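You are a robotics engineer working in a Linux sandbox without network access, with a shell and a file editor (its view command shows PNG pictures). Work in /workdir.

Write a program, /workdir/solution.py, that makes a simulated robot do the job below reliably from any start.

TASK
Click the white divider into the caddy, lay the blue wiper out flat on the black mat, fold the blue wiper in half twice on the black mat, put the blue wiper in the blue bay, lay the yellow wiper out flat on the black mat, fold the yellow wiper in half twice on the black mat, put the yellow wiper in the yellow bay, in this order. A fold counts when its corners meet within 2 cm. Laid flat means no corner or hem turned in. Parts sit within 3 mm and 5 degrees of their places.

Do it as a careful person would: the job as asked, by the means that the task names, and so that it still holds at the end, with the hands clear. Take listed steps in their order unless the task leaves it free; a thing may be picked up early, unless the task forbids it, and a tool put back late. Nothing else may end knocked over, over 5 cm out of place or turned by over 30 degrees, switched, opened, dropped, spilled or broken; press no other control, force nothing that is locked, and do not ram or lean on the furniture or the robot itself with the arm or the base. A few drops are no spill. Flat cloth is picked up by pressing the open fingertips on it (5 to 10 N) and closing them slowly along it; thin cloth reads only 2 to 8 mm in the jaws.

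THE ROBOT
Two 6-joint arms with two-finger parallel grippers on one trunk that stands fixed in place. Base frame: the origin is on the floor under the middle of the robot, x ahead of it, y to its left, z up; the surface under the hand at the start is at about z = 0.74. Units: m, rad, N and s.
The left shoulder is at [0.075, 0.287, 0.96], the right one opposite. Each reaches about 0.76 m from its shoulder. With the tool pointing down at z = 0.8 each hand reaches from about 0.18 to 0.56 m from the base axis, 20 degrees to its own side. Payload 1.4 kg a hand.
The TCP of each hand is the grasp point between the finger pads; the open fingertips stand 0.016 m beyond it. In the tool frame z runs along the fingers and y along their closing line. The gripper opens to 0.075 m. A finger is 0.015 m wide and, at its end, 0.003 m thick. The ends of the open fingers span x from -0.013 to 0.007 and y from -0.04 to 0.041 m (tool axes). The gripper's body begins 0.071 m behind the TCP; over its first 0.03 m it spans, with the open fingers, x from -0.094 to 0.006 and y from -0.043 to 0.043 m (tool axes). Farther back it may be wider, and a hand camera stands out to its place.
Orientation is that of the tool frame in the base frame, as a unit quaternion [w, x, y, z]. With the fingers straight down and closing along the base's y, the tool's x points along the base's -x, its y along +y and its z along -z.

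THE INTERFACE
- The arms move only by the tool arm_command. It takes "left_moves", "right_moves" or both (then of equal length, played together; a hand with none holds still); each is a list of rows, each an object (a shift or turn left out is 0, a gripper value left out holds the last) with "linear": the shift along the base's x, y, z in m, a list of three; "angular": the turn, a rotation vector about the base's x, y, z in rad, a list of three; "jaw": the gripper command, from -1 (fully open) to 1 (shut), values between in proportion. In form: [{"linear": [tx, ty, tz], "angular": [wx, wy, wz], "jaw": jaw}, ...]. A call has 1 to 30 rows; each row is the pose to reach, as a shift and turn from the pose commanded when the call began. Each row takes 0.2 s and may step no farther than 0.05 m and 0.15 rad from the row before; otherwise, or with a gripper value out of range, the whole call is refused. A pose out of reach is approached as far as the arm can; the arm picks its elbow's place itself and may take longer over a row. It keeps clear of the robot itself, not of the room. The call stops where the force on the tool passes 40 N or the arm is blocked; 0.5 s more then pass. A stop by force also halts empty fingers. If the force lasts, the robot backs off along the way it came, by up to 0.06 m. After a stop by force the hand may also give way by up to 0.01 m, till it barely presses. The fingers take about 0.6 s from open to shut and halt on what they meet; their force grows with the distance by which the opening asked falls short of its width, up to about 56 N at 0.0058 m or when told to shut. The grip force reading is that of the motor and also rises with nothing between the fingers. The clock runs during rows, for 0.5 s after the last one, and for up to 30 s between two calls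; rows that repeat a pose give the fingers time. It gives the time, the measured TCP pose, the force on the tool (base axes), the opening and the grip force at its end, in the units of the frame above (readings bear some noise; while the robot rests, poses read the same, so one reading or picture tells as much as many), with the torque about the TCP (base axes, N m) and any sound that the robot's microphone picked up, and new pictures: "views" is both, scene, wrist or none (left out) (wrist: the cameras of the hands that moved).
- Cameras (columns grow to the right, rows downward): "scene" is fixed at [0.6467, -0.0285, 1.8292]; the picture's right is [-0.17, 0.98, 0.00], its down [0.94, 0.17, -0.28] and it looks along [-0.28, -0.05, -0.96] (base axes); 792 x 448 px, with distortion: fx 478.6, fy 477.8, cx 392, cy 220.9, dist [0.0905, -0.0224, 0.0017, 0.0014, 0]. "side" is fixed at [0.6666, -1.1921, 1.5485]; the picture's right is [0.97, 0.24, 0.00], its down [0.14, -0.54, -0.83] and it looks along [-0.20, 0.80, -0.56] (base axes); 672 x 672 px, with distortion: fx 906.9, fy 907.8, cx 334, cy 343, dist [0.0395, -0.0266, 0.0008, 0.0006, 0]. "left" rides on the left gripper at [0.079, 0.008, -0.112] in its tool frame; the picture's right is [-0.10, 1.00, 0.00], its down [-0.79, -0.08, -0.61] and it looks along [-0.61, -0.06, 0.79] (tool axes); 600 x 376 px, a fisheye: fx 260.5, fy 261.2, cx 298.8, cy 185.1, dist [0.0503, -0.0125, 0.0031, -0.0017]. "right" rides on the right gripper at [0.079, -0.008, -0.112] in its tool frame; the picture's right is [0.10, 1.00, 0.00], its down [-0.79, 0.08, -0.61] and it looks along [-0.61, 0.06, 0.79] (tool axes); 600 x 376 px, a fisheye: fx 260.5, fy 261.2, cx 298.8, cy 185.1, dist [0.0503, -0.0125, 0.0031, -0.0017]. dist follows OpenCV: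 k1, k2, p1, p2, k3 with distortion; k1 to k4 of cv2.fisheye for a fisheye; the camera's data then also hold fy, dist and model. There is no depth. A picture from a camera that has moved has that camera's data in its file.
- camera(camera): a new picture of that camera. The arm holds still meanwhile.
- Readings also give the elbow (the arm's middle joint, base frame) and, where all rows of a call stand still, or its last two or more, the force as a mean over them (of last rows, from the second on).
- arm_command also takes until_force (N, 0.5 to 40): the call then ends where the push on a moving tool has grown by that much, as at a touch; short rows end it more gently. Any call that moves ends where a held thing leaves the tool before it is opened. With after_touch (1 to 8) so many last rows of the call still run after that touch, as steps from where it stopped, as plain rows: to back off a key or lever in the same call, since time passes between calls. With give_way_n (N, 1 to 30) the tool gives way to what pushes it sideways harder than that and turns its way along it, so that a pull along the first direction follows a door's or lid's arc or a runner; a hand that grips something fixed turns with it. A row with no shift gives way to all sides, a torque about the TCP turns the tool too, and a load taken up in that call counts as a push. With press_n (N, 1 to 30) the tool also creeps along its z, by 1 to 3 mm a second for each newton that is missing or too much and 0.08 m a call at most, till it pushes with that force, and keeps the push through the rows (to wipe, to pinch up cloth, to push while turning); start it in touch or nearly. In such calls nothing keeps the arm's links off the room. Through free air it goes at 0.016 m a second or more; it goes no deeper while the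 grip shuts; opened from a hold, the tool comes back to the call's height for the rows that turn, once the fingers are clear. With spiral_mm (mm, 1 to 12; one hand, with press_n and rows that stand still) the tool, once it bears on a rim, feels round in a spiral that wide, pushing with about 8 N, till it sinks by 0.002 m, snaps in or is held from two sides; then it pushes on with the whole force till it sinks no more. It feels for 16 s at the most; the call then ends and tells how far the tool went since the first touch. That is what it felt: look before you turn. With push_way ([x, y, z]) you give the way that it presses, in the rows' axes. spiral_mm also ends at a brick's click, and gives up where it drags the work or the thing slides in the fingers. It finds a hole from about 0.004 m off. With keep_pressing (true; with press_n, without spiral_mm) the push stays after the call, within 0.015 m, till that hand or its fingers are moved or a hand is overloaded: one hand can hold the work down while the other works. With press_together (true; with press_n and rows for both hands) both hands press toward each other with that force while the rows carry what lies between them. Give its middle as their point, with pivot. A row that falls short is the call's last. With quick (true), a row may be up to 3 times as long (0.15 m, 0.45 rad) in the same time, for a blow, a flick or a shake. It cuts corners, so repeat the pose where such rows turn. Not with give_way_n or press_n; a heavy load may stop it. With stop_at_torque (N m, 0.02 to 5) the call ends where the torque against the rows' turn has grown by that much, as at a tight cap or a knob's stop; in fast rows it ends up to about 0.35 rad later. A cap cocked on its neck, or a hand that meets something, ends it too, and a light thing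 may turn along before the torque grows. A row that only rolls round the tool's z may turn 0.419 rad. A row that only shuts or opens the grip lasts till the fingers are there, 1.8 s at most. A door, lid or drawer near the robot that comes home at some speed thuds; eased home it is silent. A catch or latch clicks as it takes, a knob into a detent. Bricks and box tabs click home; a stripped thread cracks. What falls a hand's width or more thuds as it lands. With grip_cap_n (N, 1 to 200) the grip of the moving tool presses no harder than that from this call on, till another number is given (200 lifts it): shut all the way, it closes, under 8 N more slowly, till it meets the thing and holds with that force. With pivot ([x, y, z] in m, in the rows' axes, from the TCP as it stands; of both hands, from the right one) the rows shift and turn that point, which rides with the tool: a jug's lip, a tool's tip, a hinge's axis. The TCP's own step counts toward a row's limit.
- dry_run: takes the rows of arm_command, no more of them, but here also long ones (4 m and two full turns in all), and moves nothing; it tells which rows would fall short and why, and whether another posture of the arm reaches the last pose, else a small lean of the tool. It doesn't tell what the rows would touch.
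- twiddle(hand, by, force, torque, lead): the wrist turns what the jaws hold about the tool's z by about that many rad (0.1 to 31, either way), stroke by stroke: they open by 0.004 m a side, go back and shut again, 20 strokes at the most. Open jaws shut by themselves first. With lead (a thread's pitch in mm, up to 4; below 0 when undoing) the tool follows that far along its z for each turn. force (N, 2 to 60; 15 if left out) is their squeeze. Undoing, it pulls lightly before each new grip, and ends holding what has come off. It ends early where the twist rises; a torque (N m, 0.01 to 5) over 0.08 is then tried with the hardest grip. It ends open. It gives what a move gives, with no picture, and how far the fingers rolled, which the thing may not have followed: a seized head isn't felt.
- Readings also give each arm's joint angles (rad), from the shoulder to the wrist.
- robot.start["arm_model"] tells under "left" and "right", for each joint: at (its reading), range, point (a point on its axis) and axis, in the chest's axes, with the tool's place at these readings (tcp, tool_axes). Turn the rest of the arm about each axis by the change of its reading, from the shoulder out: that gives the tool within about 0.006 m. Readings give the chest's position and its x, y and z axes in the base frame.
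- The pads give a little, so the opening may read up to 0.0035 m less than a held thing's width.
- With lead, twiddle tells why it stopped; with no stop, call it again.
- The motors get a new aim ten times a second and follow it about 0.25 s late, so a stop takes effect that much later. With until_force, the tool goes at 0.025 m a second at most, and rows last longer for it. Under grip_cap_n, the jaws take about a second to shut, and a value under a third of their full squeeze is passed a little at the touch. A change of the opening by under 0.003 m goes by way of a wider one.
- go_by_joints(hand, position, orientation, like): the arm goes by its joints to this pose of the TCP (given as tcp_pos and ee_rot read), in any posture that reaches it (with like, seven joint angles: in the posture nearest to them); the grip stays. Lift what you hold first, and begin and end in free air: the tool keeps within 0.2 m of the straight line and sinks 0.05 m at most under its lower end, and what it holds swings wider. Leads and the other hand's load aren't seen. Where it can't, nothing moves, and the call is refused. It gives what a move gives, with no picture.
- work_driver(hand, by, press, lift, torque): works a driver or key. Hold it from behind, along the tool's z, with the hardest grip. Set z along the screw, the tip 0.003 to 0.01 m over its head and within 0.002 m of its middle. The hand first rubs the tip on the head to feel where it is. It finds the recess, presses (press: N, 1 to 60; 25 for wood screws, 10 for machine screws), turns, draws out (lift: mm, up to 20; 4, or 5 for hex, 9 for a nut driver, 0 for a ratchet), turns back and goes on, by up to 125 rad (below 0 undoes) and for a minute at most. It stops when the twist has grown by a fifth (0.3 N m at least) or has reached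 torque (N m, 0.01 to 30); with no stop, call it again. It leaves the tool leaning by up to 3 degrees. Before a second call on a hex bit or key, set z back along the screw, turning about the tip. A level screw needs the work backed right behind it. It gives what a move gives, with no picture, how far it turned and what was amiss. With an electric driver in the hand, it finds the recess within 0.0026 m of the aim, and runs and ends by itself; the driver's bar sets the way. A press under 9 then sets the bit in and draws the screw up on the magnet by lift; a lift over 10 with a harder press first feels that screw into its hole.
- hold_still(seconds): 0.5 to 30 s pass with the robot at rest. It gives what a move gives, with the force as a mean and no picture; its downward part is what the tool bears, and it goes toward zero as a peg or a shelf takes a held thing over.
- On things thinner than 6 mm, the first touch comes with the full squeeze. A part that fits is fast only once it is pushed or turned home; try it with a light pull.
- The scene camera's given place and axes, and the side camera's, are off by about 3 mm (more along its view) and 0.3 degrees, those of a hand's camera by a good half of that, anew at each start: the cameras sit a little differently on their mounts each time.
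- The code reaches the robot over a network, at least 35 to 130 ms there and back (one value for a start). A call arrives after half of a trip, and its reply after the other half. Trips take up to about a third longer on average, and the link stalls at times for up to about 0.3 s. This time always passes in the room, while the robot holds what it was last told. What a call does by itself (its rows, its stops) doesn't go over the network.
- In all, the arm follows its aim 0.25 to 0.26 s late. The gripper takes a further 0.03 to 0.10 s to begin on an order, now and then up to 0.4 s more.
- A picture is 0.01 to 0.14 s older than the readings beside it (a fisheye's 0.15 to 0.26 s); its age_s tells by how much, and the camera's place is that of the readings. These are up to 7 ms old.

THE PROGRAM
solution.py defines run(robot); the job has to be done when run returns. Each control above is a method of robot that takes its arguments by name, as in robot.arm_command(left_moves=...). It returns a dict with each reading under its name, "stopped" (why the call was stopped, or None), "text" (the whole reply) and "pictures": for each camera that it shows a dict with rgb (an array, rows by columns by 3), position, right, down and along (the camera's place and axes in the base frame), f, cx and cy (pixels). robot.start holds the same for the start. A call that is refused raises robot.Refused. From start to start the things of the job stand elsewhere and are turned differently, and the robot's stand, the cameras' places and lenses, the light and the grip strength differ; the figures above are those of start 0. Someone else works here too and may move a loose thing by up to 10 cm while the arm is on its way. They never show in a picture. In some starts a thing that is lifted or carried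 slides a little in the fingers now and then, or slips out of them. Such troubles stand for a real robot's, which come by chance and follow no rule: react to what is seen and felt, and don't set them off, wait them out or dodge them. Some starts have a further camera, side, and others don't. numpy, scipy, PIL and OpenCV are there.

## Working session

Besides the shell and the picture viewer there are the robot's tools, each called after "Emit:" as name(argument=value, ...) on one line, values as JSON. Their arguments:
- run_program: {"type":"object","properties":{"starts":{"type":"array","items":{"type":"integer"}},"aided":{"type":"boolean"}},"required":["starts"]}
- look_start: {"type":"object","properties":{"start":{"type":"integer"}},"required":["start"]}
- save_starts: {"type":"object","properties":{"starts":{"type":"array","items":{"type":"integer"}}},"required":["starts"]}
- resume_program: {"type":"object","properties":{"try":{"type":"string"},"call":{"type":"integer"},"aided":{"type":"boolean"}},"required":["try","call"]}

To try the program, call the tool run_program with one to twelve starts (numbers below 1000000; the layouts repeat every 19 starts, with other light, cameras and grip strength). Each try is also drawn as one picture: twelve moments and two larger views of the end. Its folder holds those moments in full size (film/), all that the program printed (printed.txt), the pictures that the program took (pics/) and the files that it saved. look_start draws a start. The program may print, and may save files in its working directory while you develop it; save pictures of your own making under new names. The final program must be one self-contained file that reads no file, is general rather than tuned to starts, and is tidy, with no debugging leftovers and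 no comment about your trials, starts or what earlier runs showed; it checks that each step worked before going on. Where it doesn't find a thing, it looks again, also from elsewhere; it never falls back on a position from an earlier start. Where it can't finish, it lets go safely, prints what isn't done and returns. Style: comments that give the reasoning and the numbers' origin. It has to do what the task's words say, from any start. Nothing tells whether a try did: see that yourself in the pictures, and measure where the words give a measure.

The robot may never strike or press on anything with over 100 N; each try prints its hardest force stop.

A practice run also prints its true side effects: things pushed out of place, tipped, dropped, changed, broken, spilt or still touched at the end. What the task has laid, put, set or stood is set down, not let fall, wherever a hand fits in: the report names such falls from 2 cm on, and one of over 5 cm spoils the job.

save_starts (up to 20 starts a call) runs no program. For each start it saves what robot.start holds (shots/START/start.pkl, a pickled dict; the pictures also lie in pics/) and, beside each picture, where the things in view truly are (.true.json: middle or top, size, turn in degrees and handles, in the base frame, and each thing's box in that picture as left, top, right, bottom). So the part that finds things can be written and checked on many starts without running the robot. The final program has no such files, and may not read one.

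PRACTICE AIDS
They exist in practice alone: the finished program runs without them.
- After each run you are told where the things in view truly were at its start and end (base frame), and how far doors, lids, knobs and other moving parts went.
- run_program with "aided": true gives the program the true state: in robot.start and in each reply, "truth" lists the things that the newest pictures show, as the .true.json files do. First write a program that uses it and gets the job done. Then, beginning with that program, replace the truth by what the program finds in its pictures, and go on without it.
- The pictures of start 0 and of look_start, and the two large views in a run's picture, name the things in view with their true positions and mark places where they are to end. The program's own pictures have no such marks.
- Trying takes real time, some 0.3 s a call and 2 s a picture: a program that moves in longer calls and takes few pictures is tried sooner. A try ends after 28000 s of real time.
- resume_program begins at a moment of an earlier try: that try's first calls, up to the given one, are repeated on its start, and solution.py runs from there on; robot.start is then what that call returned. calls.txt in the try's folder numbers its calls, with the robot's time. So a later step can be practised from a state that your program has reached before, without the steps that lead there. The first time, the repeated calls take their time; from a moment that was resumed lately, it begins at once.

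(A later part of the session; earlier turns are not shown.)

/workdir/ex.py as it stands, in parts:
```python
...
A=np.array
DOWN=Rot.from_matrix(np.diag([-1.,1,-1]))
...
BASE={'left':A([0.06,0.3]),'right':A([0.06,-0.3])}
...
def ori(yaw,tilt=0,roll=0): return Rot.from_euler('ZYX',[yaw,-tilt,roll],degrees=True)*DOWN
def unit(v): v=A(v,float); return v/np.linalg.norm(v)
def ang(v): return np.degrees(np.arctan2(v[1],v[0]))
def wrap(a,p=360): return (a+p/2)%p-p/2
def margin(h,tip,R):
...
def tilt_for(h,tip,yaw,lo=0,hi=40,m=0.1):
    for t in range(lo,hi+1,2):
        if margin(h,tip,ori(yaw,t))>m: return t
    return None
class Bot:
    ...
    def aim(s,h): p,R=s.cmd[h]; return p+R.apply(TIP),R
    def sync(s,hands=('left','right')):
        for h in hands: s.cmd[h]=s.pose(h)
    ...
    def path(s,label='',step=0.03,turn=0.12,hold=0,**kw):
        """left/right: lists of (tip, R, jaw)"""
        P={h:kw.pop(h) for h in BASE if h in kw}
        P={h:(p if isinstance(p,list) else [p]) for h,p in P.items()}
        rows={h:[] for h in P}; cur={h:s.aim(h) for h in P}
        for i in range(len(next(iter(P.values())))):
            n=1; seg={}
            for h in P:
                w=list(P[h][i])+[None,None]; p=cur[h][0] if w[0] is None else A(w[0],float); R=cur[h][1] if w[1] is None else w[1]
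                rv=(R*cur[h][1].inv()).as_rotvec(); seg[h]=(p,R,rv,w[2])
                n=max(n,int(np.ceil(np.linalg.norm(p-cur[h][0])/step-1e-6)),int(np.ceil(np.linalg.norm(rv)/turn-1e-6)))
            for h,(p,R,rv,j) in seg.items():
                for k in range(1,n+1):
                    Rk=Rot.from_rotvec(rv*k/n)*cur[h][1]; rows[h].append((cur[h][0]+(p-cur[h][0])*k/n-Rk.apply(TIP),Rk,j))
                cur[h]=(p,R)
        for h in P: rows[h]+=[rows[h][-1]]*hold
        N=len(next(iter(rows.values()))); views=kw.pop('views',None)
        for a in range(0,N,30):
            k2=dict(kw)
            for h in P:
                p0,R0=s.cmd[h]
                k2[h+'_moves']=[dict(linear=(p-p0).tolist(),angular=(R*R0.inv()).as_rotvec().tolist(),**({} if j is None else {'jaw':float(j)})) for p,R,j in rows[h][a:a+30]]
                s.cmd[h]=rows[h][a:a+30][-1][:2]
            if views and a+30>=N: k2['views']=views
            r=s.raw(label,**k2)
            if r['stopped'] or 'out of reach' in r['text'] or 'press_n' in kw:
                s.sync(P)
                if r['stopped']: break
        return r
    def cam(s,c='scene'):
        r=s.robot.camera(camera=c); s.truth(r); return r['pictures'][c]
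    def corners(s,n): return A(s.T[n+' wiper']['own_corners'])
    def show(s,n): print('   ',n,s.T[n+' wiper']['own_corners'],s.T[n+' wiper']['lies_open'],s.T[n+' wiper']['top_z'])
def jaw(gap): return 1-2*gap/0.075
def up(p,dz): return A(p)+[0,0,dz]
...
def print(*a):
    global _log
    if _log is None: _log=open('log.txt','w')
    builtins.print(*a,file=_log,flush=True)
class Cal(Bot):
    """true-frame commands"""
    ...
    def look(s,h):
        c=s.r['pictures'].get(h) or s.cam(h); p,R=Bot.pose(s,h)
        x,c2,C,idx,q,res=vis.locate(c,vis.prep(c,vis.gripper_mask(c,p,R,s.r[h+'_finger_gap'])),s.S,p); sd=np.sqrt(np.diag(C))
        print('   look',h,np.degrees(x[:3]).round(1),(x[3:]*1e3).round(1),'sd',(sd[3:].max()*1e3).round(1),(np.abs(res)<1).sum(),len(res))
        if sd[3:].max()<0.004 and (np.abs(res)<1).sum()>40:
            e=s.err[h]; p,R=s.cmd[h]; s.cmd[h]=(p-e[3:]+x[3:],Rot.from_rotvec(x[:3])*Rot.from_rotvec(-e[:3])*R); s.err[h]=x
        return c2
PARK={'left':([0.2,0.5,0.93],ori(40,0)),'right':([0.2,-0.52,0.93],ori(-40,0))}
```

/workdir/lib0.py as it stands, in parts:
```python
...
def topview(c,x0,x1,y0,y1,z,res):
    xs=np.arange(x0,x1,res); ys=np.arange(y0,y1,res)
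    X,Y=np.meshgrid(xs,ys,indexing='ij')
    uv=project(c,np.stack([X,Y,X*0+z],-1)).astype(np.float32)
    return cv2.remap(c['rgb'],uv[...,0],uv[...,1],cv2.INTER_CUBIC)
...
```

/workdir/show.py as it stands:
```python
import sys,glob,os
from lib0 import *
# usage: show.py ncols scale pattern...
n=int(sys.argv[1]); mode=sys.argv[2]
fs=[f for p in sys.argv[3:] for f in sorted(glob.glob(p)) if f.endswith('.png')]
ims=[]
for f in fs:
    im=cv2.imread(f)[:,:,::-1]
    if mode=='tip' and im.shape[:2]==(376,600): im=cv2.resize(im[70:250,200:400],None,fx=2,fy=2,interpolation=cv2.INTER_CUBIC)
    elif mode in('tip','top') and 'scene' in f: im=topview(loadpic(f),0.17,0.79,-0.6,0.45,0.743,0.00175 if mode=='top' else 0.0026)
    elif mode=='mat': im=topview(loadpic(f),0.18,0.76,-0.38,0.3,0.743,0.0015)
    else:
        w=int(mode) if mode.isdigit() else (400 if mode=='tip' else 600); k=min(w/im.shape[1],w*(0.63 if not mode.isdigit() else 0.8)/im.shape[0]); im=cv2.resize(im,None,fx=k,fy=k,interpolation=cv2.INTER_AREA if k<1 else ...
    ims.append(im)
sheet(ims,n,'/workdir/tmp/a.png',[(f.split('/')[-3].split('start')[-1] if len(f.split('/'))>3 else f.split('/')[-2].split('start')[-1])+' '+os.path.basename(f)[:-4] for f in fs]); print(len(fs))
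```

Emit:
run_program(starts=[0,2], aided=true)

```text
start 0: the program ran to its end; ended at 29 s after 12 calls; force stops 0; side effects: wiper blue is still touched; picture: runs/005_start0/film.png
truly, at the start (base frame, m): white divider middle [0.473, -0.329, 0.771], turned -3.0 degrees; blue wiper middle [0.311, 0.233, 0.759], its own corners [[0.251, 0.325, 0.741], [0.273, 0.221, 0.741], [0.31, 0.146, 0.741], [0.39, 0.306, 0.743]], 31% lying open; black mat top [0.47, -0.09, 0.743], turned -90.0 degrees; blue bay top [0.356, -0.46, 0.744], turned -90.0 degrees; yellow wiper middle [0.608, 0.206, 0.757], its own corners [[0.574, 0.253, 0.741], [0.655, 0.202, 0.741], [0.692, 0.13, 0.741], [0.486, 0.208, 0.741]], 33% lying open; yellow bay top [0.544, -0.46, 0.744], turned -90.0 degrees; wiper caddy middle [0.45, -0.46, 0.758], turned -90.0 degrees
truly, at the end (base frame, m): white divider middle [0.473, -0.329, 0.771], turned -3.0 degrees; blue wiper middle [0.473, 0.012, 0.929], its own corners [[0.411, -0.008, 0.86], [0.515, 0.03, 0.751], [0.405, -0.024, 0.872], [0.436, 0.008, 1.107]], 18% lying open; black mat top [0.47, -0.09, 0.743], turned -90.0 degrees; blue bay top [0.356, -0.46, 0.744], turned -90.0 degrees; yellow wiper middle [0.608, 0.206, 0.757], its own corners [[0.574, 0.253, 0.741], [0.655, 0.202, 0.741], [0.692, 0.13, 0.741], [0.486, 0.208, 0.741]], 33% lying open; yellow bay top [0.544, -0.46, 0.744], turned -90.0 degrees; wiper caddy middle [0.45, -0.46, 0.758], turned -90.0 degrees

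start 2: the program ran to its end; ended at 24 s after 12 calls; force stops 0; side effects: wiper blue is still touched; picture: runs/005_start2/film.png
truly, at the start (base frame, m): white divider middle [0.424, -0.333, 0.771], turned 2.0 degrees; blue wiper middle [0.321, 0.248, 0.762], its own corners [[0.276, 0.338, 0.741], [0.282, 0.236, 0.741], [0.331, 0.142, 0.741], [0.39, 0.315, 0.743]], 30% lying open; black mat top [0.47, -0.09, 0.743], turned -90.0 degrees; blue bay top [0.356, -0.46, 0.744], turned -90.0 degrees; yellow wiper middle [0.576, 0.195, 0.758], its own corners [[0.566, 0.26, 0.741], [0.625, 0.181, 0.741], [0.621, 0.081, 0.744], [0.458, 0.233, 0.741]], 33% lying open; yellow bay top [0.544, -0.46, 0.744], turned -90.0 degrees; wiper caddy middle [0.45, -0.46, 0.758], turned -90.0 degrees
truly, at the end (base frame, m): white divider middle [0.424, -0.333, 0.771], turned 2.0 degrees; blue wiper middle [0.467, 0.01, 0.931], its own corners [[0.412, 0.034, 0.862], [0.509, -0.003, 0.752], [0.394, 0.011, 0.871], [0.431, 0.015, 1.11]], 17% lying open; black mat top [0.47, -0.09, 0.743], turned -90.0 degrees; blue bay top [0.356, -0.46, 0.744], turned -90.0 degrees; yellow wiper middle [0.576, 0.195, 0.758], its own corners [[0.566, 0.26, 0.741], [0.625, 0.181, 0.741], [0.621, 0.081, 0.744], [0.458, 0.233, 0.741]], 33% lying open; yellow bay top [0.544, -0.46, 0.744], turned -90.0 degrees; wiper caddy middle [0.45, -0.46, 0.758], turned -90.0 degrees
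```

```bash
cd /workdir; grep -v '>>' runs/005_start0/log.txt | cut -c1-150; python3 show.py 5 tip 'runs/005_start0/pics/0*[1-9]_left.png' 'runs/005*/pics/0*[1-9]_side.png'
```

```text
park     t 1.8 (+1.8, real 0.7) | r [ 0.2001 -0.5194  0.9305] F[-0.7, 0.7, 0.3] gap 0.0751 g0
0
above    t 5.7 (+3.9, real 1.9) | l [0.3832 0.2732 0.8298] F[0.2, -0.3, 1.0] gap 0.0401 g0
   look left [-0.5  0.2  1.4] [-1.8  0.2  1.1] sd 1.2 93 93
near     t 7.2 (+1.5, real 1.1) | l [0.3836 0.2739 0.761 ] F[0.5, 0.1, 1.0] gap 0.0401 g0
   look left [-0.6  0.4  1.1] [-0.6 -0.2  2. ] sd 5.8 60 60
touch    t 9.1 (+1.9, real 1.1) | l [0.3839 0.2745 0.7427] F[0.6, 0.1, 1.2] gap 0.0401 g0
press    t 10.5 (+1.4, real 2.0) | l [0.3838 0.2746 0.742 ] F[0.0, -1.0, 9.0] gap 0.0401 g0
close    t 18.8 (+8.3, real 9.7) | l [0.3857 0.2764 0.7416] F[-1.2, -0.3, 9.4] gap 0.0021 g18
    blue [[0.25, 0.323, 0.741], [0.273, 0.221, 0.741], [0.312, 0.143, 0.741], [0.397, 0.304, 0.757]] 0.3 0.804
lift     t 19.8 (+1.0, real 1.8) | l [0.3815 0.2727 0.7677] F[0.5, -0.2, -2.5] gap 0.0021 g18
    blue [[0.25, 0.323, 0.741], [0.273, 0.221, 0.741], [0.313, 0.142, 0.741], [0.392, 0.302, 0.782]] 0.3 0.803
lift     t 25.6 (+5.8, real 7.4) | l [0.4661 0.0087 1.1191] F[-1.3, 0.3, -0.1] gap 0.0021 g18
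    blue [[0.428, 0.029, 0.857], [0.536, -0.031, 0.756], [0.415, 0.026, 0.864], [0.435, 0.008, 1.108]] 0.18 1.115
wait     t 28.8 (+3.2, real 3.4) | l [0.4667 0.0093 1.1189] F[-1.4, 1.6, -2.2] gap 0.0021 g18
    blue [[0.411, 0.001, 0.859], [0.517, 0.029, 0.751], [0.402, -0.014, 0.871], [0.436, 0.008, 1.107]] 0.18 1.114
11
```

View /workdir/tmp/a.png

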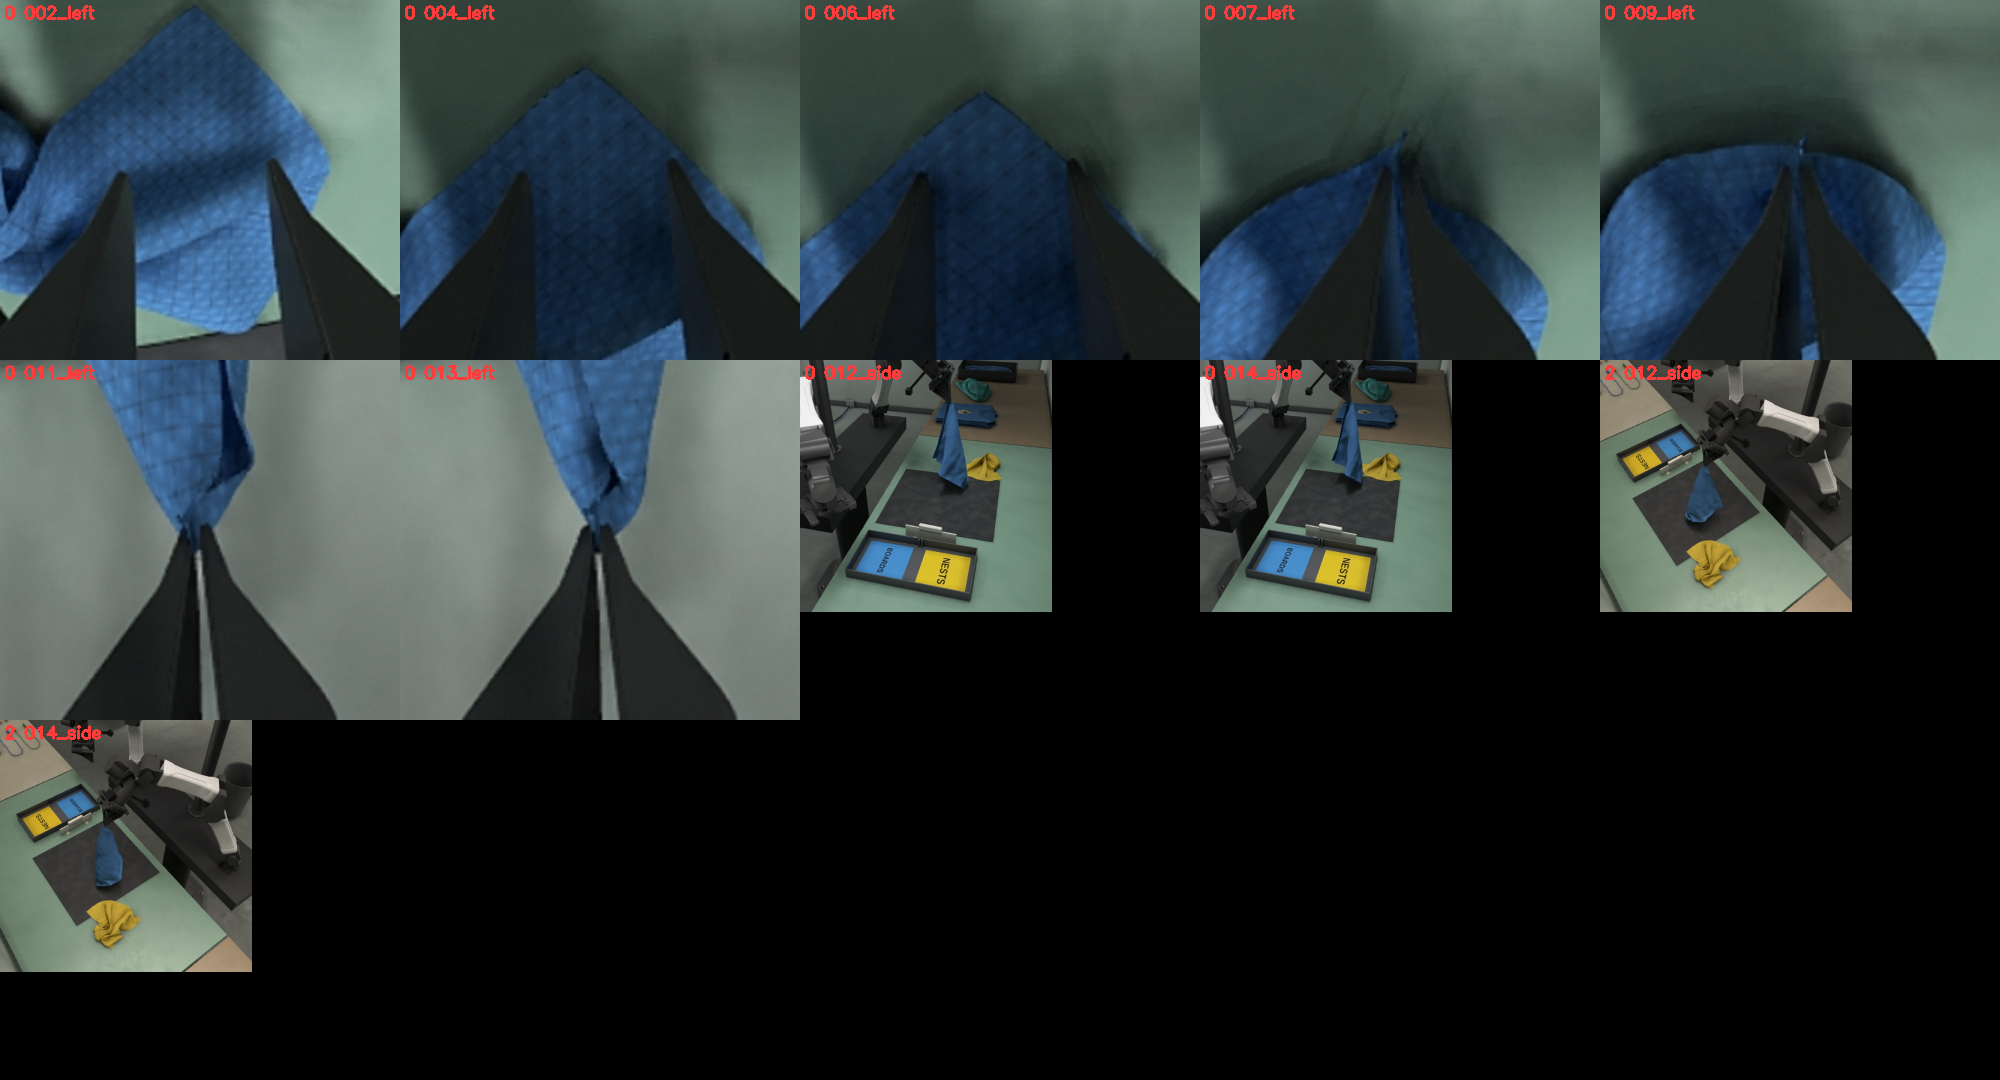

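```bash
cd /workdir; cat >> ex.py <<'EOF'
from lib0 import topview
def pinch(b,G,gap=0.04,z=0.741,F=7,n=4,views=None):
    b.path('above',**{h:(A([p[0],p[1],0.83]),R,jaw(gap)) for h,(p,R) in G.items()},hold=1,views='wrist')
    b.sync(G); [b.look(h) for h in G]
    b.path('near',**{h:(A([p[0],p[1],z+.02]),R) for h,(p,R) in G.items()},hold=1,views='wrist');[b.look(h) for h in G]
    for h,(p,R) in G.items():
        b.path('touch',**{h:[(A([p[0],p[1],z+.015]),R),(A([p[0],p[1],z-.02]),R)]},until_force=5)
        b.path('press',**{h:(None,)},hold=2,press_n=F,views=views)
        b.path('close',**{h:[(None,None,j) for j in np.linspace(jaw(gap),1,n+1)[1:]]},hold=1,press_n=F,views=views)
_n=[0]
def snap(b,name,label=''):
    c=b.r['pictures'].get('scene') or b.cam(); m=b.mat; res=0.0016
    im=topview(c,m[0]-.27,m[0]+.27,m[1]-.27,m[1]+.37,0.743,res).copy()
    for i,p in enumerate(b.corners(name)):
        q=(int((p[1]-m[1]+.27)/res),int((p[0]-m[0]+.27)/res)); cv2.circle(im,q,2,(255,0,0),-1); cv2.putText(im,str(i),q,0,0.45,(255,255,255),1)
    cv2.putText(im,label,(4,im.shape[0]-6),0,0.5,(255,255,255),1)
    _n[0]+=1; cv2.imwrite('s%02d.png'%_n[0],im[:,:,::-1]); print('SNAP',_n[0],label); b.show(name)
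def best(h,p,yaw,lo=0,hi=70):
    t=tilt_for(h,p,yaw,lo,hi)
    if t is None: print('no tilt',h,p,yaw); t=lo
    return ori(yaw,t)
EOF
cat > solution.py <<'EOF'
import sys; sys.path.insert(0,'/workdir')
from ex import *
import os
def run(robot):
    s=int(os.getcwd().split('start')[-1])
    b=Cal(robot); b.path('park',right=PARK['right'])
    name='yellow' if s in(5,9,11) else 'blue'
    C=b.corners(name); 
    d=unit([-0.2,-1,0]) if name=='blue' else unit([0.8,-0.6,0]); p=C[3]+0.033*d
    off={0:0,5:0,2:45,9:45,17:-45,11:-45}[s]
    yaw=ang(d)+off
    if off: p=C[3]+Rot.from_euler('z',yaw,degrees=True).apply([0.014,-np.sign(off)*0.026,0])
    if yaw<-110: yaw+=180
    R=best('left',p,yaw)
    pinch(b,{'left':(p,R)},views='wrist'); b.show(name)
    b.path('lift',left=(up(p,.15),best('left',up(p,.15),yaw/2)))
    c=A([0.45,b.mat[1]+0.05,0.743])
    for D in ([-1,0,0],[1,0,0],[0,1,0],[0,-1,0]):
        D=A(D); a=up(c-0.15*D,0.44); e=up(c+0.17*D,0.02)
        if D[0]>0: a[0]-=.04;e[0]-=.04
        b.path('hang',left=[(up(c,0.44),ori(0,55)),(a,ori(0,55))],hold=5,views='both'); b.show(name); b.cam('side')
        b.path('lay',left=[(up(a,-.08),),(a+0.08*D+[0,0,-.2],ori(0,45)),(e,best('left',e,-20*(D[1]<0),20))],step=0.02,views='scene'); snap(b,name,str(D)+str(off))
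EOF
```

```text
(no output)
```

Emit:
run_program(starts=[0,2,17,5,9,11], aided=true)

```text
start 0: the program crashed; ended at 20 s after 11 calls; force stops 0; side effects: wiper blue is still touched; picture: runs/006_start0/film.png
truly, at the start (base frame, m): white divider middle [0.473, -0.329, 0.771], turned -3.0 degrees; blue wiper middle [0.311, 0.233, 0.759], its own corners [[0.251, 0.325, 0.741], [0.273, 0.221, 0.741], [0.31, 0.146, 0.741], [0.39, 0.306, 0.743]], 31% lying open; black mat top [0.47, -0.09, 0.743], turned -90.0 degrees; blue bay top [0.356, -0.46, 0.744], turned -90.0 degrees; yellow wiper middle [0.608, 0.206, 0.757], its own corners [[0.574, 0.253, 0.741], [0.655, 0.202, 0.741], [0.692, 0.13, 0.741], [0.486, 0.208, 0.741]], 33% lying open; yellow bay top [0.544, -0.46, 0.744], turned -90.0 degrees; wiper caddy middle [0.45, -0.46, 0.758], turned -90.0 degrees
truly, at the end (base frame, m): white divider middle [0.473, -0.329, 0.771], turned -3.0 degrees; blue wiper middle [0.453, -0.001, 0.95], its own corners [[0.394, 0.035, 0.882], [0.511, -0.019, 0.774], [0.374, 0.004, 0.893], [0.414, 0.0, 1.128]], 18% lying open; black mat top [0.47, -0.09, 0.743], turned -90.0 degrees; blue bay top [0.356, -0.46, 0.744], turned -90.0 degrees; yellow wiper middle [0.608, 0.206, 0.757], its own corners [[0.574, 0.253, 0.741], [0.655, 0.202, 0.741], [0.692, 0.13, 0.741], [0.486, 0.208, 0.741]], 33% lying open; yellow bay top [0.544, -0.46, 0.744], turned -90.0 degrees; wiper caddy middle [0.45, -0.46, 0.758], turned -90.0 degrees
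Traceback (most recent call last):
  File "solution.py", line 22, in run
    b.path('lay',left=[(up(a,-.08),),(a+0.08*D+[0,0,-.2],ori(0,45)),(e,best('left',e,-20*(D[1]<0),20))],step=0.02,views='scene'); snap(b,name,str(D)+str(off))
    ~~~~~~^^^^^^^^^^^^^^^^^^^^^^^^^^^^^^^^^^^^^^^^^^^^^^^^^^^^^^^^^^^^^^^^^^^^^^^^^^^^^^^^^^^^^^^^^^^^^^^^^^^^^^^^^^^^^^^^^^^^^^
  File "/workdir/ex.py", line 70, in path
    r=s.raw(label,**k2)
  File "/workdir/ex.py", line 40, in raw
    t=time.time(); t0=s.r['t']; s.r=r=s.robot.arm_command(**kw); s.truth(r)
                                      ~~~~~~~~~~~~~~~~~~~^^^^^^
Refused: row 1 steps farther than a row can; nothing moved

start 2: the program crashed; ended at 23 s after 11 calls; force stops 0; side effects: wiper blue is still touched; picture: runs/006_start2/film.png
truly, at the start (base frame, m): white divider middle [0.424, -0.333, 0.771], turned 2.0 degrees; blue wiper middle [0.321, 0.248, 0.762], its own corners [[0.276, 0.338, 0.741], [0.282, 0.236, 0.741], [0.331, 0.142, 0.741], [0.39, 0.315, 0.743]], 30% lying open; black mat top [0.47, -0.09, 0.743], turned -90.0 degrees; blue bay top [0.356, -0.46, 0.744], turned -90.0 degrees; yellow wiper middle [0.576, 0.195, 0.758], its own corners [[0.566, 0.26, 0.741], [0.625, 0.181, 0.741], [0.621, 0.081, 0.744], [0.458, 0.233, 0.741]], 33% lying open; yellow bay top [0.544, -0.46, 0.744], turned -90.0 degrees; wiper caddy middle [0.45, -0.46, 0.758], turned -90.0 degrees
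truly, at the end (base frame, m): white divider middle [0.424, -0.333, 0.771], turned 2.0 degrees; blue wiper middle [0.454, -0.011, 0.983], its own corners [[0.461, 0.029, 0.9], [0.474, -0.06, 0.81], [0.413, 0.032, 0.924], [0.435, 0.007, 1.115]], 16% lying open; black mat top [0.47, -0.09, 0.743], turned -90.0 degrees; blue bay top [0.356, -0.46, 0.744], turned -90.0 degrees; yellow wiper middle [0.576, 0.195, 0.758], its own corners [[0.566, 0.26, 0.741], [0.625, 0.181, 0.741], [0.621, 0.081, 0.744], [0.458, 0.234, 0.741]], 33% lying open; yellow bay top [0.544, -0.46, 0.744], turned -90.0 degrees; wiper caddy middle [0.45, -0.46, 0.758], turned -90.0 degrees
Traceback (most recent call last):
  File "solution.py", line 22, in run
    b.path('lay',left=[(up(a,-.08),),(a+0.08*D+[0,0,-.2],ori(0,45)),(e,best('left',e,-20*(D[1]<0),20))],step=0.02,views='scene'); snap(b,name,str(D)+str(off))
    ~~~~~~^^^^^^^^^^^^^^^^^^^^^^^^^^^^^^^^^^^^^^^^^^^^^^^^^^^^^^^^^^^^^^^^^^^^^^^^^^^^^^^^^^^^^^^^^^^^^^^^^^^^^^^^^^^^^^^^^^^^^^
  File "/workdir/ex.py", line 70, in path
    r=s.raw(label,**k2)
  File "/workdir/ex.py", line 40, in raw
    t=time.time(); t0=s.r['t']; s.r=r=s.robot.arm_command(**kw); s.truth(r)
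                                      ~~~~~~~~~~~~~~~~~~~^^^^^^
Refused: row 1 steps farther than a row can; nothing moved

start 17: the program crashed; ended at 21 s after 11 calls; force stops 0; side effects: wiper blue is still touched; picture: runs/006_start17/film.png
truly, at the start (base frame, m): white divider middle [0.452, -0.275, 0.771], turned -2.0 degrees; blue wiper middle [0.337, 0.274, 0.761], its own corners [[0.282, 0.363, 0.744], [0.301, 0.276, 0.741], [0.338, 0.164, 0.741], [0.394, 0.344, 0.741]], 28% lying open; black mat top [0.47, -0.04, 0.743], turned -90.0 degrees; blue bay top [0.356, -0.41, 0.744], turned -90.0 degrees; yellow wiper middle [0.576, 0.238, 0.759], its own corners [[0.556, 0.306, 0.741], [0.645, 0.237, 0.741], [0.648, 0.158, 0.747], [0.471, 0.238, 0.743]], 32% lying open; yellow bay top [0.544, -0.41, 0.744], turned -90.0 degrees; wiper caddy middle [0.45, -0.41, 0.758], turned -90.0 degrees
truly, at the end (base frame, m): white divider middle [0.452, -0.275, 0.771], turned -2.0 degrees; blue wiper middle [0.545, 0.027, 0.967], its own corners [[0.581, 0.025, 0.898], [0.503, 0.016, 0.79], [0.59, 0.091, 0.914], [0.582, 0.032, 1.135]], 15% lying open; black mat top [0.47, -0.04, 0.743], turned -90.0 degrees; blue bay top [0.356, -0.41, 0.744], turned -90.0 degrees; yellow wiper middle [0.576, 0.238, 0.759], its own corners [[0.556, 0.306, 0.741], [0.645, 0.237, 0.741], [0.648, 0.158, 0.747], [0.47, 0.238, 0.743]], 32% lying open; yellow bay top [0.544, -0.41, 0.744], turned -90.0 degrees; wiper caddy middle [0.45, -0.41, 0.758], turned -90.0 degrees
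Traceback (most recent call last):
  File "solution.py", line 22, in run
    b.path('lay',left=[(up(a,-.08),),(a+0.08*D+[0,0,-.2],ori(0,45)),(e,best('left',e,-20*(D[1]<0),20))],step=0.02,views='scene'); snap(b,name,str(D)+str(off))
    ~~~~~~^^^^^^^^^^^^^^^^^^^^^^^^^^^^^^^^^^^^^^^^^^^^^^^^^^^^^^^^^^^^^^^^^^^^^^^^^^^^^^^^^^^^^^^^^^^^^^^^^^^^^^^^^^^^^^^^^^^^^^
  File "/workdir/ex.py", line 70, in path
    r=s.raw(label,**k2)
  File "/workdir/ex.py", line 40, in raw
    t=time.time(); t0=s.r['t']; s.r=r=s.robot.arm_command(**kw); s.truth(r)
                                      ~~~~~~~~~~~~~~~~~~~^^^^^^
Refused: row 1 steps farther than a row can; nothing moved

start 5: the program crashed; ended at 28 s after 11 calls; force stops 0; side effects: wiper yellow is still touched; picture: runs/006_start5/film.png
truly, at the start (base frame, m): white divider middle [0.347, -0.28, 0.771], turned 1.0 degrees; blue wiper middle [0.259, 0.297, 0.759], its own corners [[0.196, 0.389, 0.741], [0.236, 0.291, 0.741], [0.297, 0.195, 0.741], [0.31, 0.388, 0.743]], 31% lying open; black mat top [0.42, -0.04, 0.743], turned -90.0 degrees; blue bay top [0.306, -0.41, 0.744], turned -90.0 degrees; yellow wiper middle [0.544, 0.201, 0.758], its own corners [[0.528, 0.255, 0.746], [0.593, 0.209, 0.741], [0.62, 0.108, 0.745], [0.427, 0.216, 0.741]], 33% lying open; yellow bay top [0.494, -0.41, 0.744], turned -90.0 degrees; wiper caddy middle [0.4, -0.41, 0.758], turned -90.0 degrees
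truly, at the end (base frame, m): white divider middle [0.347, -0.28, 0.771], turned 1.0 degrees; blue wiper middle [0.259, 0.297, 0.759], its own corners [[0.196, 0.389, 0.741], [0.236, 0.291, 0.741], [0.297, 0.195, 0.741], [0.31, 0.388, 0.743]], 31% lying open; black mat top [0.42, -0.04, 0.743], turned -90.0 degrees; blue bay top [0.306, -0.41, 0.744], turned -90.0 degrees; yellow wiper middle [0.557, 0.015, 0.994], its own corners [[0.537, 0.03, 0.9], [0.575, 0.006, 0.832], [0.591, -0.042, 0.929], [0.509, 0.016, 1.113]], 14% lying open; yellow bay top [0.494, -0.41, 0.744], turned -90.0 degrees; wiper caddy middle [0.4, -0.41, 0.758], turned -90.0 degrees
Traceback (most recent call last):
  File "solution.py", line 22, in run
    b.path('lay',left=[(up(a,-.08),),(a+0.08*D+[0,0,-.2],ori(0,45)),(e,best('left',e,-20*(D[1]<0),20))],step=0.02,views='scene'); snap(b,name,str(D)+str(off))
    ~~~~~~^^^^^^^^^^^^^^^^^^^^^^^^^^^^^^^^^^^^^^^^^^^^^^^^^^^^^^^^^^^^^^^^^^^^^^^^^^^^^^^^^^^^^^^^^^^^^^^^^^^^^^^^^^^^^^^^^^^^^^
  File "/workdir/ex.py", line 70, in path
    r=s.raw(label,**k2)
  File "/workdir/ex.py", line 40, in raw
    t=time.time(); t0=s.r['t']; s.r=r=s.robot.arm_command(**kw); s.truth(r)
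                                      ~~~~~~~~~~~~~~~~~~~^^^^^^
Refused: row 1 steps farther than a row can; nothing moved

start 9: the program crashed; ended at 28 s after 11 calls; force stops 0; side effects: wiper yellow is still touched; picture: runs/006_start9/film.png
truly, at the start (base frame, m): white divider middle [0.377, -0.279, 0.771], turned -4.0 degrees; blue wiper middle [0.295, 0.271, 0.76], its own corners [[0.241, 0.359, 0.741], [0.261, 0.258, 0.741], [0.294, 0.175, 0.741], [0.361, 0.342, 0.743]], 31% lying open; black mat top [0.42, -0.04, 0.743], turned -90.0 degrees; blue bay top [0.306, -0.41, 0.744], turned -90.0 degrees; yellow wiper middle [0.573, 0.25, 0.757], its own corners [[0.564, 0.323, 0.741], [0.629, 0.239, 0.741], [0.614, 0.137, 0.744], [0.459, 0.299, 0.741]], 35% lying open; yellow bay top [0.494, -0.41, 0.744], turned -90.0 degrees; wiper caddy middle [0.4, -0.41, 0.758], turned -90.0 degrees
truly, at the end (base frame, m): white divider middle [0.377, -0.279, 0.771], turned -4.0 degrees; blue wiper middle [0.295, 0.271, 0.76], its own corners [[0.241, 0.359, 0.741], [0.261, 0.258, 0.741], [0.294, 0.175, 0.741], [0.361, 0.342, 0.743]], 31% lying open; black mat top [0.42, -0.04, 0.743], turned -90.0 degrees; blue bay top [0.306, -0.41, 0.744], turned -90.0 degrees; yellow wiper middle [0.543, 0.012, 0.979], its own corners [[0.508, 0.039, 0.919], [0.584, -0.018, 0.808], [0.498, 0.056, 0.897], [0.528, 0.025, 1.109]], 17% lying open; yellow bay top [0.494, -0.41, 0.744], turned -90.0 degrees; wiper caddy middle [0.4, -0.41, 0.758], turned -90.0 degrees
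Traceback (most recent call last):
  File "solution.py", line 22, in run
    b.path('lay',left=[(up(a,-.08),),(a+0.08*D+[0,0,-.2],ori(0,45)),(e,best('left',e,-20*(D[1]<0),20))],step=0.02,views='scene'); snap(b,name,str(D)+str(off))
    ~~~~~~^^^^^^^^^^^^^^^^^^^^^^^^^^^^^^^^^^^^^^^^^^^^^^^^^^^^^^^^^^^^^^^^^^^^^^^^^^^^^^^^^^^^^^^^^^^^^^^^^^^^^^^^^^^^^^^^^^^^^^
  File "/workdir/ex.py", line 70, in path
    r=s.raw(label,**k2)
  File "/workdir/ex.py", line 40, in raw
    t=time.time(); t0=s.r['t']; s.r=r=s.robot.arm_command(**kw); s.truth(r)
                                      ~~~~~~~~~~~~~~~~~~~^^^^^^
Refused: row 1 steps farther than a row can; nothing moved

start 11: the program crashed; ended at 53 s after 18 calls; force stops 0; side effects: wiper yellow is still touched; picture: runs/006_start11/film.png
truly, at the start (base frame, m): white divider middle [0.37, -0.22, 0.771], turned 0.0 degrees; blue wiper middle [0.295, 0.321, 0.76], its own corners [[0.241, 0.409, 0.741], [0.261, 0.308, 0.741], [0.294, 0.225, 0.741], [0.361, 0.392, 0.743]], 31% lying open; black mat top [0.42, 0.01, 0.743], turned -90.0 degrees; blue bay top [0.306, -0.36, 0.744], turned -90.0 degrees; yellow wiper middle [0.557, 0.359, 0.758], its own corners [[0.553, 0.424, 0.742], [0.609, 0.351, 0.741], [0.625, 0.281, 0.741], [0.429, 0.354, 0.741]], 32% lying open; yellow bay top [0.494, -0.36, 0.744], turned -90.0 degrees; wiper caddy middle [0.4, -0.36, 0.758], turned -90.0 degrees
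truly, at the end (base frame, m): white divider middle [0.37, -0.22, 0.771], turned 0.0 degrees; blue wiper middle [0.295, 0.321, 0.76], its own corners [[0.241, 0.409, 0.741], [0.261, 0.308, 0.741], [0.294, 0.225, 0.741], [0.361, 0.392, 0.743]], 31% lying open; black mat top [0.42, 0.01, 0.743], turned -90.0 degrees; blue bay top [0.306, -0.36, 0.744], turned -90.0 degrees; yellow wiper middle [0.46, -0.07, 0.942], its own corners [[0.42, -0.066, 0.857], [0.447, -0.08, 0.768], [0.491, -0.056, 0.893], [0.454, -0.071, 1.099]], 13% lying open; yellow bay top [0.494, -0.36, 0.744], turned -90.0 degrees; wiper caddy middle [0.4, -0.36, 0.758], turned -90.0 degrees
Traceback (most recent call last):
  File "solution.py", line 22, in run
    b.path('lay',left=[(up(a,-.08),),(a+0.08*D+[0,0,-.2],ori(0,45)),(e,best('left',e,-20*(D[1]<0),20))],step=0.02,views='scene'); snap(b,name,str(D)+str(off))
    ~~~~~~^^^^^^^^^^^^^^^^^^^^^^^^^^^^^^^^^^^^^^^^^^^^^^^^^^^^^^^^^^^^^^^^^^^^^^^^^^^^^^^^^^^^^^^^^^^^^^^^^^^^^^^^^^^^^^^^^^^^^^
  File "/workdir/ex.py", line 70, in path
    r=s.raw(label,**k2)
  File "/workdir/ex.py", line 40, in raw
    t=time.time(); t0=s.r['t']; s.r=r=s.robot.arm_command(**kw); s.truth(r)
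                                      ~~~~~~~~~~~~~~~~~~~^^^^^^
Refused: row 1 steps farther than a row can; nothing moved
```

```bash
cd /workdir; python3 - <<'EOF'
from ex import *
from builtins import print
for rel in (0,35,60,90):
  print('rel yaw',rel)
  for z in (0.743,0.8,0.9,1.0,1.08,1.18):
    row=[]
    for r in np.arange(0.2,0.76,0.05):
        ok=[t for t in range(-40,100,5) if margin('left',[0.06+r,0.3,z],ori(rel,t))>0.05]
        row.append('%.2f:%s'%(r,'%d..%d'%(ok[0],ok[-1]) if ok else '-'))
    print(' z',z,*row)
EOF
python3 show.py 4 400 'runs/006_start11/s*.png' 'runs/006*/pics/0*[1-9]_side.png'
```

```text
rel yaw 0
 z 0.743 0.20:-40..25 0.25:-40..35 0.30:-35..50 0.35:-25..55 0.40:-15..60 0.45:-5..70 0.50:5..75 0.55:15..80 0.60:30..85 0.65:40..95 0.70:55..95 0.75:75..90
 z 0.8 0.20:-40..35 0.25:-40..40 0.30:-30..50 0.35:-20..65 0.40:-15..70 0.45:-5..75 0.50:10..75 0.55:20..85 0.60:30..90 0.65:40..95 0.70:55..95 0.75:70..95
 z 0.9 0.20:-30..60 0.25:-25..60 0.30:-15..65 0.35:-10..75 0.40:-5..80 0.45:5..85 0.50:15..85 0.55:25..90 0.60:35..95 0.65:45..95 0.70:55..95 0.75:70..95
 z 1.0 0.20:0..70 0.25:0..85 0.30:5..85 0.35:5..90 0.40:10..95 0.45:15..95 0.50:25..95 0.55:35..95 0.60:45..95 0.65:55..95 0.70:65..95 0.75:80..95
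 z 1.08 0.20:25..80 0.25:20..95 0.30:20..95 0.35:20..95 0.40:25..95 0.45:30..95 0.50:40..95 0.55:45..95 0.60:55..95 0.65:65..95 0.70:75..95 0.75:90..95
 z 1.18 0.20:45..95 0.25:40..95 0.30:40..95 0.35:40..95 0.40:45..95 0.45:50..95 0.50:55..95 0.55:60..95 0.60:70..95 0.65:80..95 0.70:90..95 0.75:-
rel yaw 35
 z 0.743 0.20:-40..80 0.25:-40..65 0.30:-40..65 0.35:-30..70 0.40:-20..75 0.45:-10..75 0.50:5..80 0.55:20..85 0.60:30..90 0.65:45..95 0.70:65..95 0.75:-
 z 0.8 0.20:-40..80 0.25:-40..60 0.30:-35..75 0.35:-25..75 0.40:-20..75 0.45:-5..80 0.50:5..85 0.55:20..90 0.60:35..95 0.65:50..95 0.70:65..95 0.75:-
 z 0.9 0.20:-35..80 0.25:-25..75 0.30:-20..80 0.35:-15..85 0.40:-5..85 0.45:5..85 0.50:15..90 0.55:30..95 0.60:40..95 0.65:55..95 0.70:70..95 0.75:-
 z 1.0 0.20:0..75 0.25:0..85 0.30:5..90 0.35:5..95 0.40:10..95 0.45:20..95 0.50:30..95 0.55:40..95 0.60:50..95 0.65:65..95 0.70:75..95 0.75:-
 z 1.08 0.20:30..65 0.25:25..95 0.30:25..95 0.35:25..95 0.40:30..95 0.45:35..95 0.50:45..95 0.55:55..95 0.60:65..95 0.65:75..95 0.70:85..95 0.75:-
 z 1.18 0.20:- 0.25:55..95 0.30:50..95 0.35:50..95 0.40:50..95 0.45:55..95 0.50:60..95 0.55:70..95 0.60:80..95 0.65:90..95 0.70:- 0.75:-
rel yaw 60
 z 0.743 0.20:-40..60 0.25:-40..70 0.30:-40..75 0.35:-40..85 0.40:-35..85 0.45:-20..85 0.50:0..90 0.55:20..90 0.60:50..95 0.65:- 0.70:- 0.75:-
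 z 0.8 0.20:-40..60 0.25:-40..70 0.30:-40..75 0.35:-40..85 0.40:-30..85 0.45:-15..85 0.50:5..90 0.55:25..90 0.60:50..95 0.65:80..90 0.70:- 0.75:-
 z 0.9 0.20:-40..60 0.25:-40..70 0.30:-30..75 0.35:-25..85 0.40:-15..85 0.45:0..90 0.50:15..90 0.55:40..90 0.60:60..95 0.65:80..95 0.70:- 0.75:-
 z 1.0 0.20:0..50 0.25:0..65 0.30:0..75 0.35:10..85 0.40:15..85 0.45:25..90 0.50:40..90 0.55:60..95 0.60:75..95 0.65:85..95 0.70:- 0.75:-
 z 1.08 0.20:- 0.25:- 0.30:50..60 0.35:45..85 0.40:45..85 0.45:50..90 0.50:60..95 0.55:75..95 0.60:85..95 0.65:95..95 0.70:- 0.75:-
 z 1.18 0.20:- 0.25:- 0.30:- 0.35:- 0.40:80..85 0.45:75..95 0.50:80..95 0.55:85..95 0.60:95..95 0.65:- 0.70:- 0.75:-
rel yaw 90
 z 0.743 0.20:-40..35 0.25:-40..40 0.30:-40..40 0.35:-40..45 0.40:-40..50 0.45:-40..50 0.50:-30..45 0.55:- 0.60:- 0.65:- 0.70:- 0.75:-
 z 0.8 0.20:-40..35 0.25:-40..40 0.30:-40..40 0.35:-40..45 0.40:-40..50 0.45:-40..50 0.50:-25..40 0.55:- 0.60:- 0.65:- 0.70:- 0.75:-
 z 0.9 0.20:-40..35 0.25:-40..40 0.30:-40..40 0.35:-40..45 0.40:-40..50 0.45:-35..35 0.50:- 0.55:- 0.60:- 0.65:- 0.70:- 0.75:-
 z 1.0 0.20:- 0.25:-15..10 0.30:-15..10 0.35:- 0.40:- 0.45:- 0.50:- 0.55:- 0.60:- 0.65:- 0.70:- 0.75:-
 z 1.08 0.20:- 0.25:- 0.30:- 0.35:- 0.40:- 0.45:- 0.50:- 0.55:- 0.60:- 0.65:- 0.70:- 0.75:-
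 z 1.18 0.20:- 0.25:- 0.30:- 0.35:- 0.40:- 0.45:- 0.50:- 0.55:- 0.60:- 0.65:- 0.70:- 0.75:-
10
```

View /workdir/tmp/a.png

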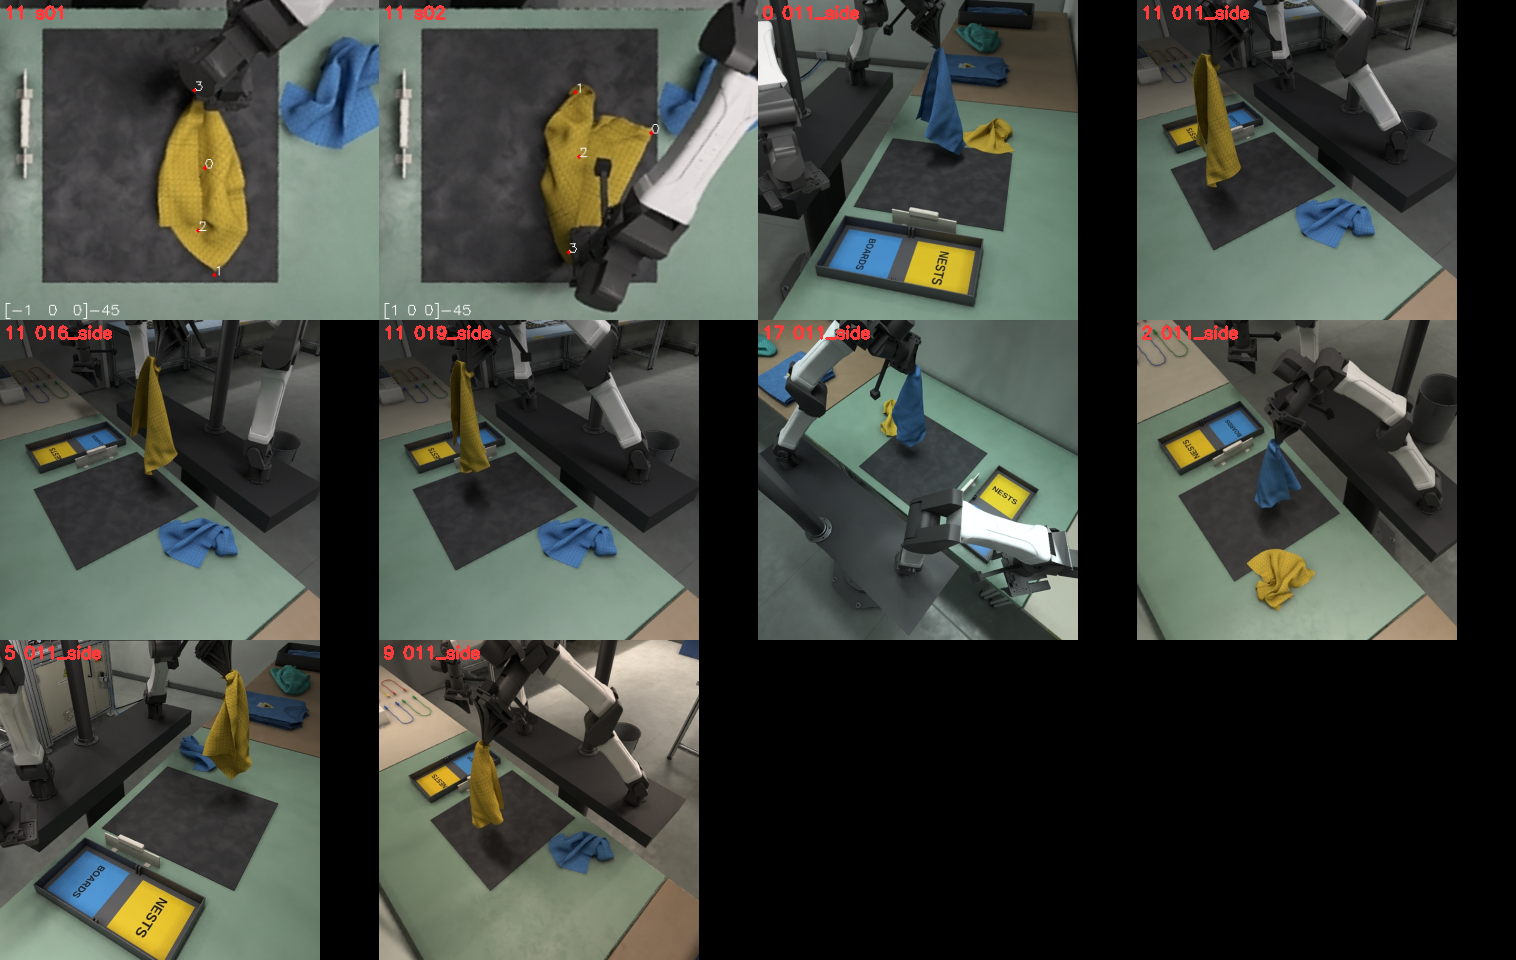

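```bash
cd /workdir; python3 - <<'EOF'
s=open('ex.py').read()
s=s.replace("                if r['stopped']: break","                break")
s+='''
def cloth_mask(im,name):
    f=im.astype(np.float32); v=(f[...,2]-f[...,0])/(f[...,2]+f[...,0]+20)
    return v>0.25 if name=='blue' else v<-0.38
def inward(c,name,p,r=0.03):
    m=cloth_mask(topview(c,p[0]-r,p[0]+r,p[1]-r,p[1]+r,p[2],0.001),name); i,j=np.nonzero(m); d=np.column_stack([i,j])*0.001-r
    d=d[np.linalg.norm(d,axis=1)<r]; return ang(d.mean(0))
def vec(a): return A([np.cos(np.radians(a)),np.sin(np.radians(a)),0])
def spot(p,diag,yaw,gap,m=0.008):
    y=vec(yaw+90); return A(p)+sum(e*(m+gap/2*abs(y@e)) for e in(vec(diag+45),vec(diag-45)))
def guard(f):
    def g(robot):
        import traceback
        try: f(robot)
        except Exception: print(traceback.format_exc()); builtins.print('EXC')
    return g
def seed():
    import os,re; return int(re.search(r'start(\\d+)',os.getcwd()).group(1))
def release(b,hands,gap=0.03,views=None):
    b.path('open',**{h:(None,None,jaw(gap)) for h in hands},hold=2,views=views)
    b.path('up',**{h:(up(b.aim(h)[0],.07),best(h,up(b.aim(h)[0],.07),*yt(b,h))) for h in hands},step=0.015,views=views)
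def yt(b,h):
    e=(b.aim(h)[1]*DOWN.inv()).as_euler('ZYX',degrees=True); return e[0],int(round(-e[1]))
def park(b,hands=('left','right')):
    b.path('park',**{h:PARK[h] for h in hands},step=0.035,turn=0.1,views='scene')
'''
open('ex.py','w').write(s)
EOF
cat > solution.py <<'EOF'
import sys; sys.path.insert(0,'/workdir')
from ex import *
@guard
def run(robot):
    b=Cal(robot); park(b); name='blue'; m=b.mat; gap=0.03
    C=b.corners(name); dg=inward(b.r['pictures']['scene'],name,C[2]); snap(b,name)
    yaw=-30; p=spot(C[2],dg,yaw,gap)
    pinch(b,{'left':(p,best('left',p,yaw))},gap=gap,views='wrist')
    e=A([m[0]-0.11,m[1]-0.06,0.765])
    b.path('drag',left=[(up(p,.025),),(e,best('left',e,-20))],step=0.02); b.path(left=(up(e,-.015),)); release(b,['left']); park(b); snap(b,name,'dragged')
    C=b.corners(name); G={}
    for h,i,fin in(('left',3,-45),('right',2,45)):
        dg=inward(b.r['pictures']['scene'],name,C[i]); yaw=wrap(dg-fin); print(h,dg,yaw); p=spot(C[i],dg,yaw,gap); G[h]=(p,best(h,p,yaw))
    pinch(b,G,gap=gap,z=0.743,views='wrist')
    W=0.2;L=0.26; x0=m[0]-0.17; yc=m[1]*0.6-0.02
    def both(x,z,lo=0,w=W): return {h:(A([x,yc+s*w/2,z]),best(h,[x,yc+s*w/2,z],0,lo)) for h,s in(('left',1),('right',-1))}
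    def seq(*ws): return {h:[w[h] for w in ws] for h in BASE}
    b.path('lift',**{h:(up(G[h][0],.05),best(h,up(G[h][0],.05),yt(b,h)[0])) for h in G})
    b.path('hang',**seq(both(0.42,0.9),both(0.5,1.06,45)),step=0.02,hold=4,views='both'); b.show(name); b.cam('side'); b.sync(); b.look('left');b.look('right')
    b.path('far',**seq(both(x0+L+0.08,1.03,45)),step=0.02,hold=4)
    b.path('lay',**seq(both(x0+L,0.743+L-.04,40),both(x0+L/2,0.743+L/2-.04,20),both(x0+0.03,0.755),both(x0,0.75)),step=0.02,views='both'); b.show(name); b.cam('side')
    release(b,BASE,views='wrist'); park(b); snap(b,name,'laid')
EOF
```

```text
(no output)
```

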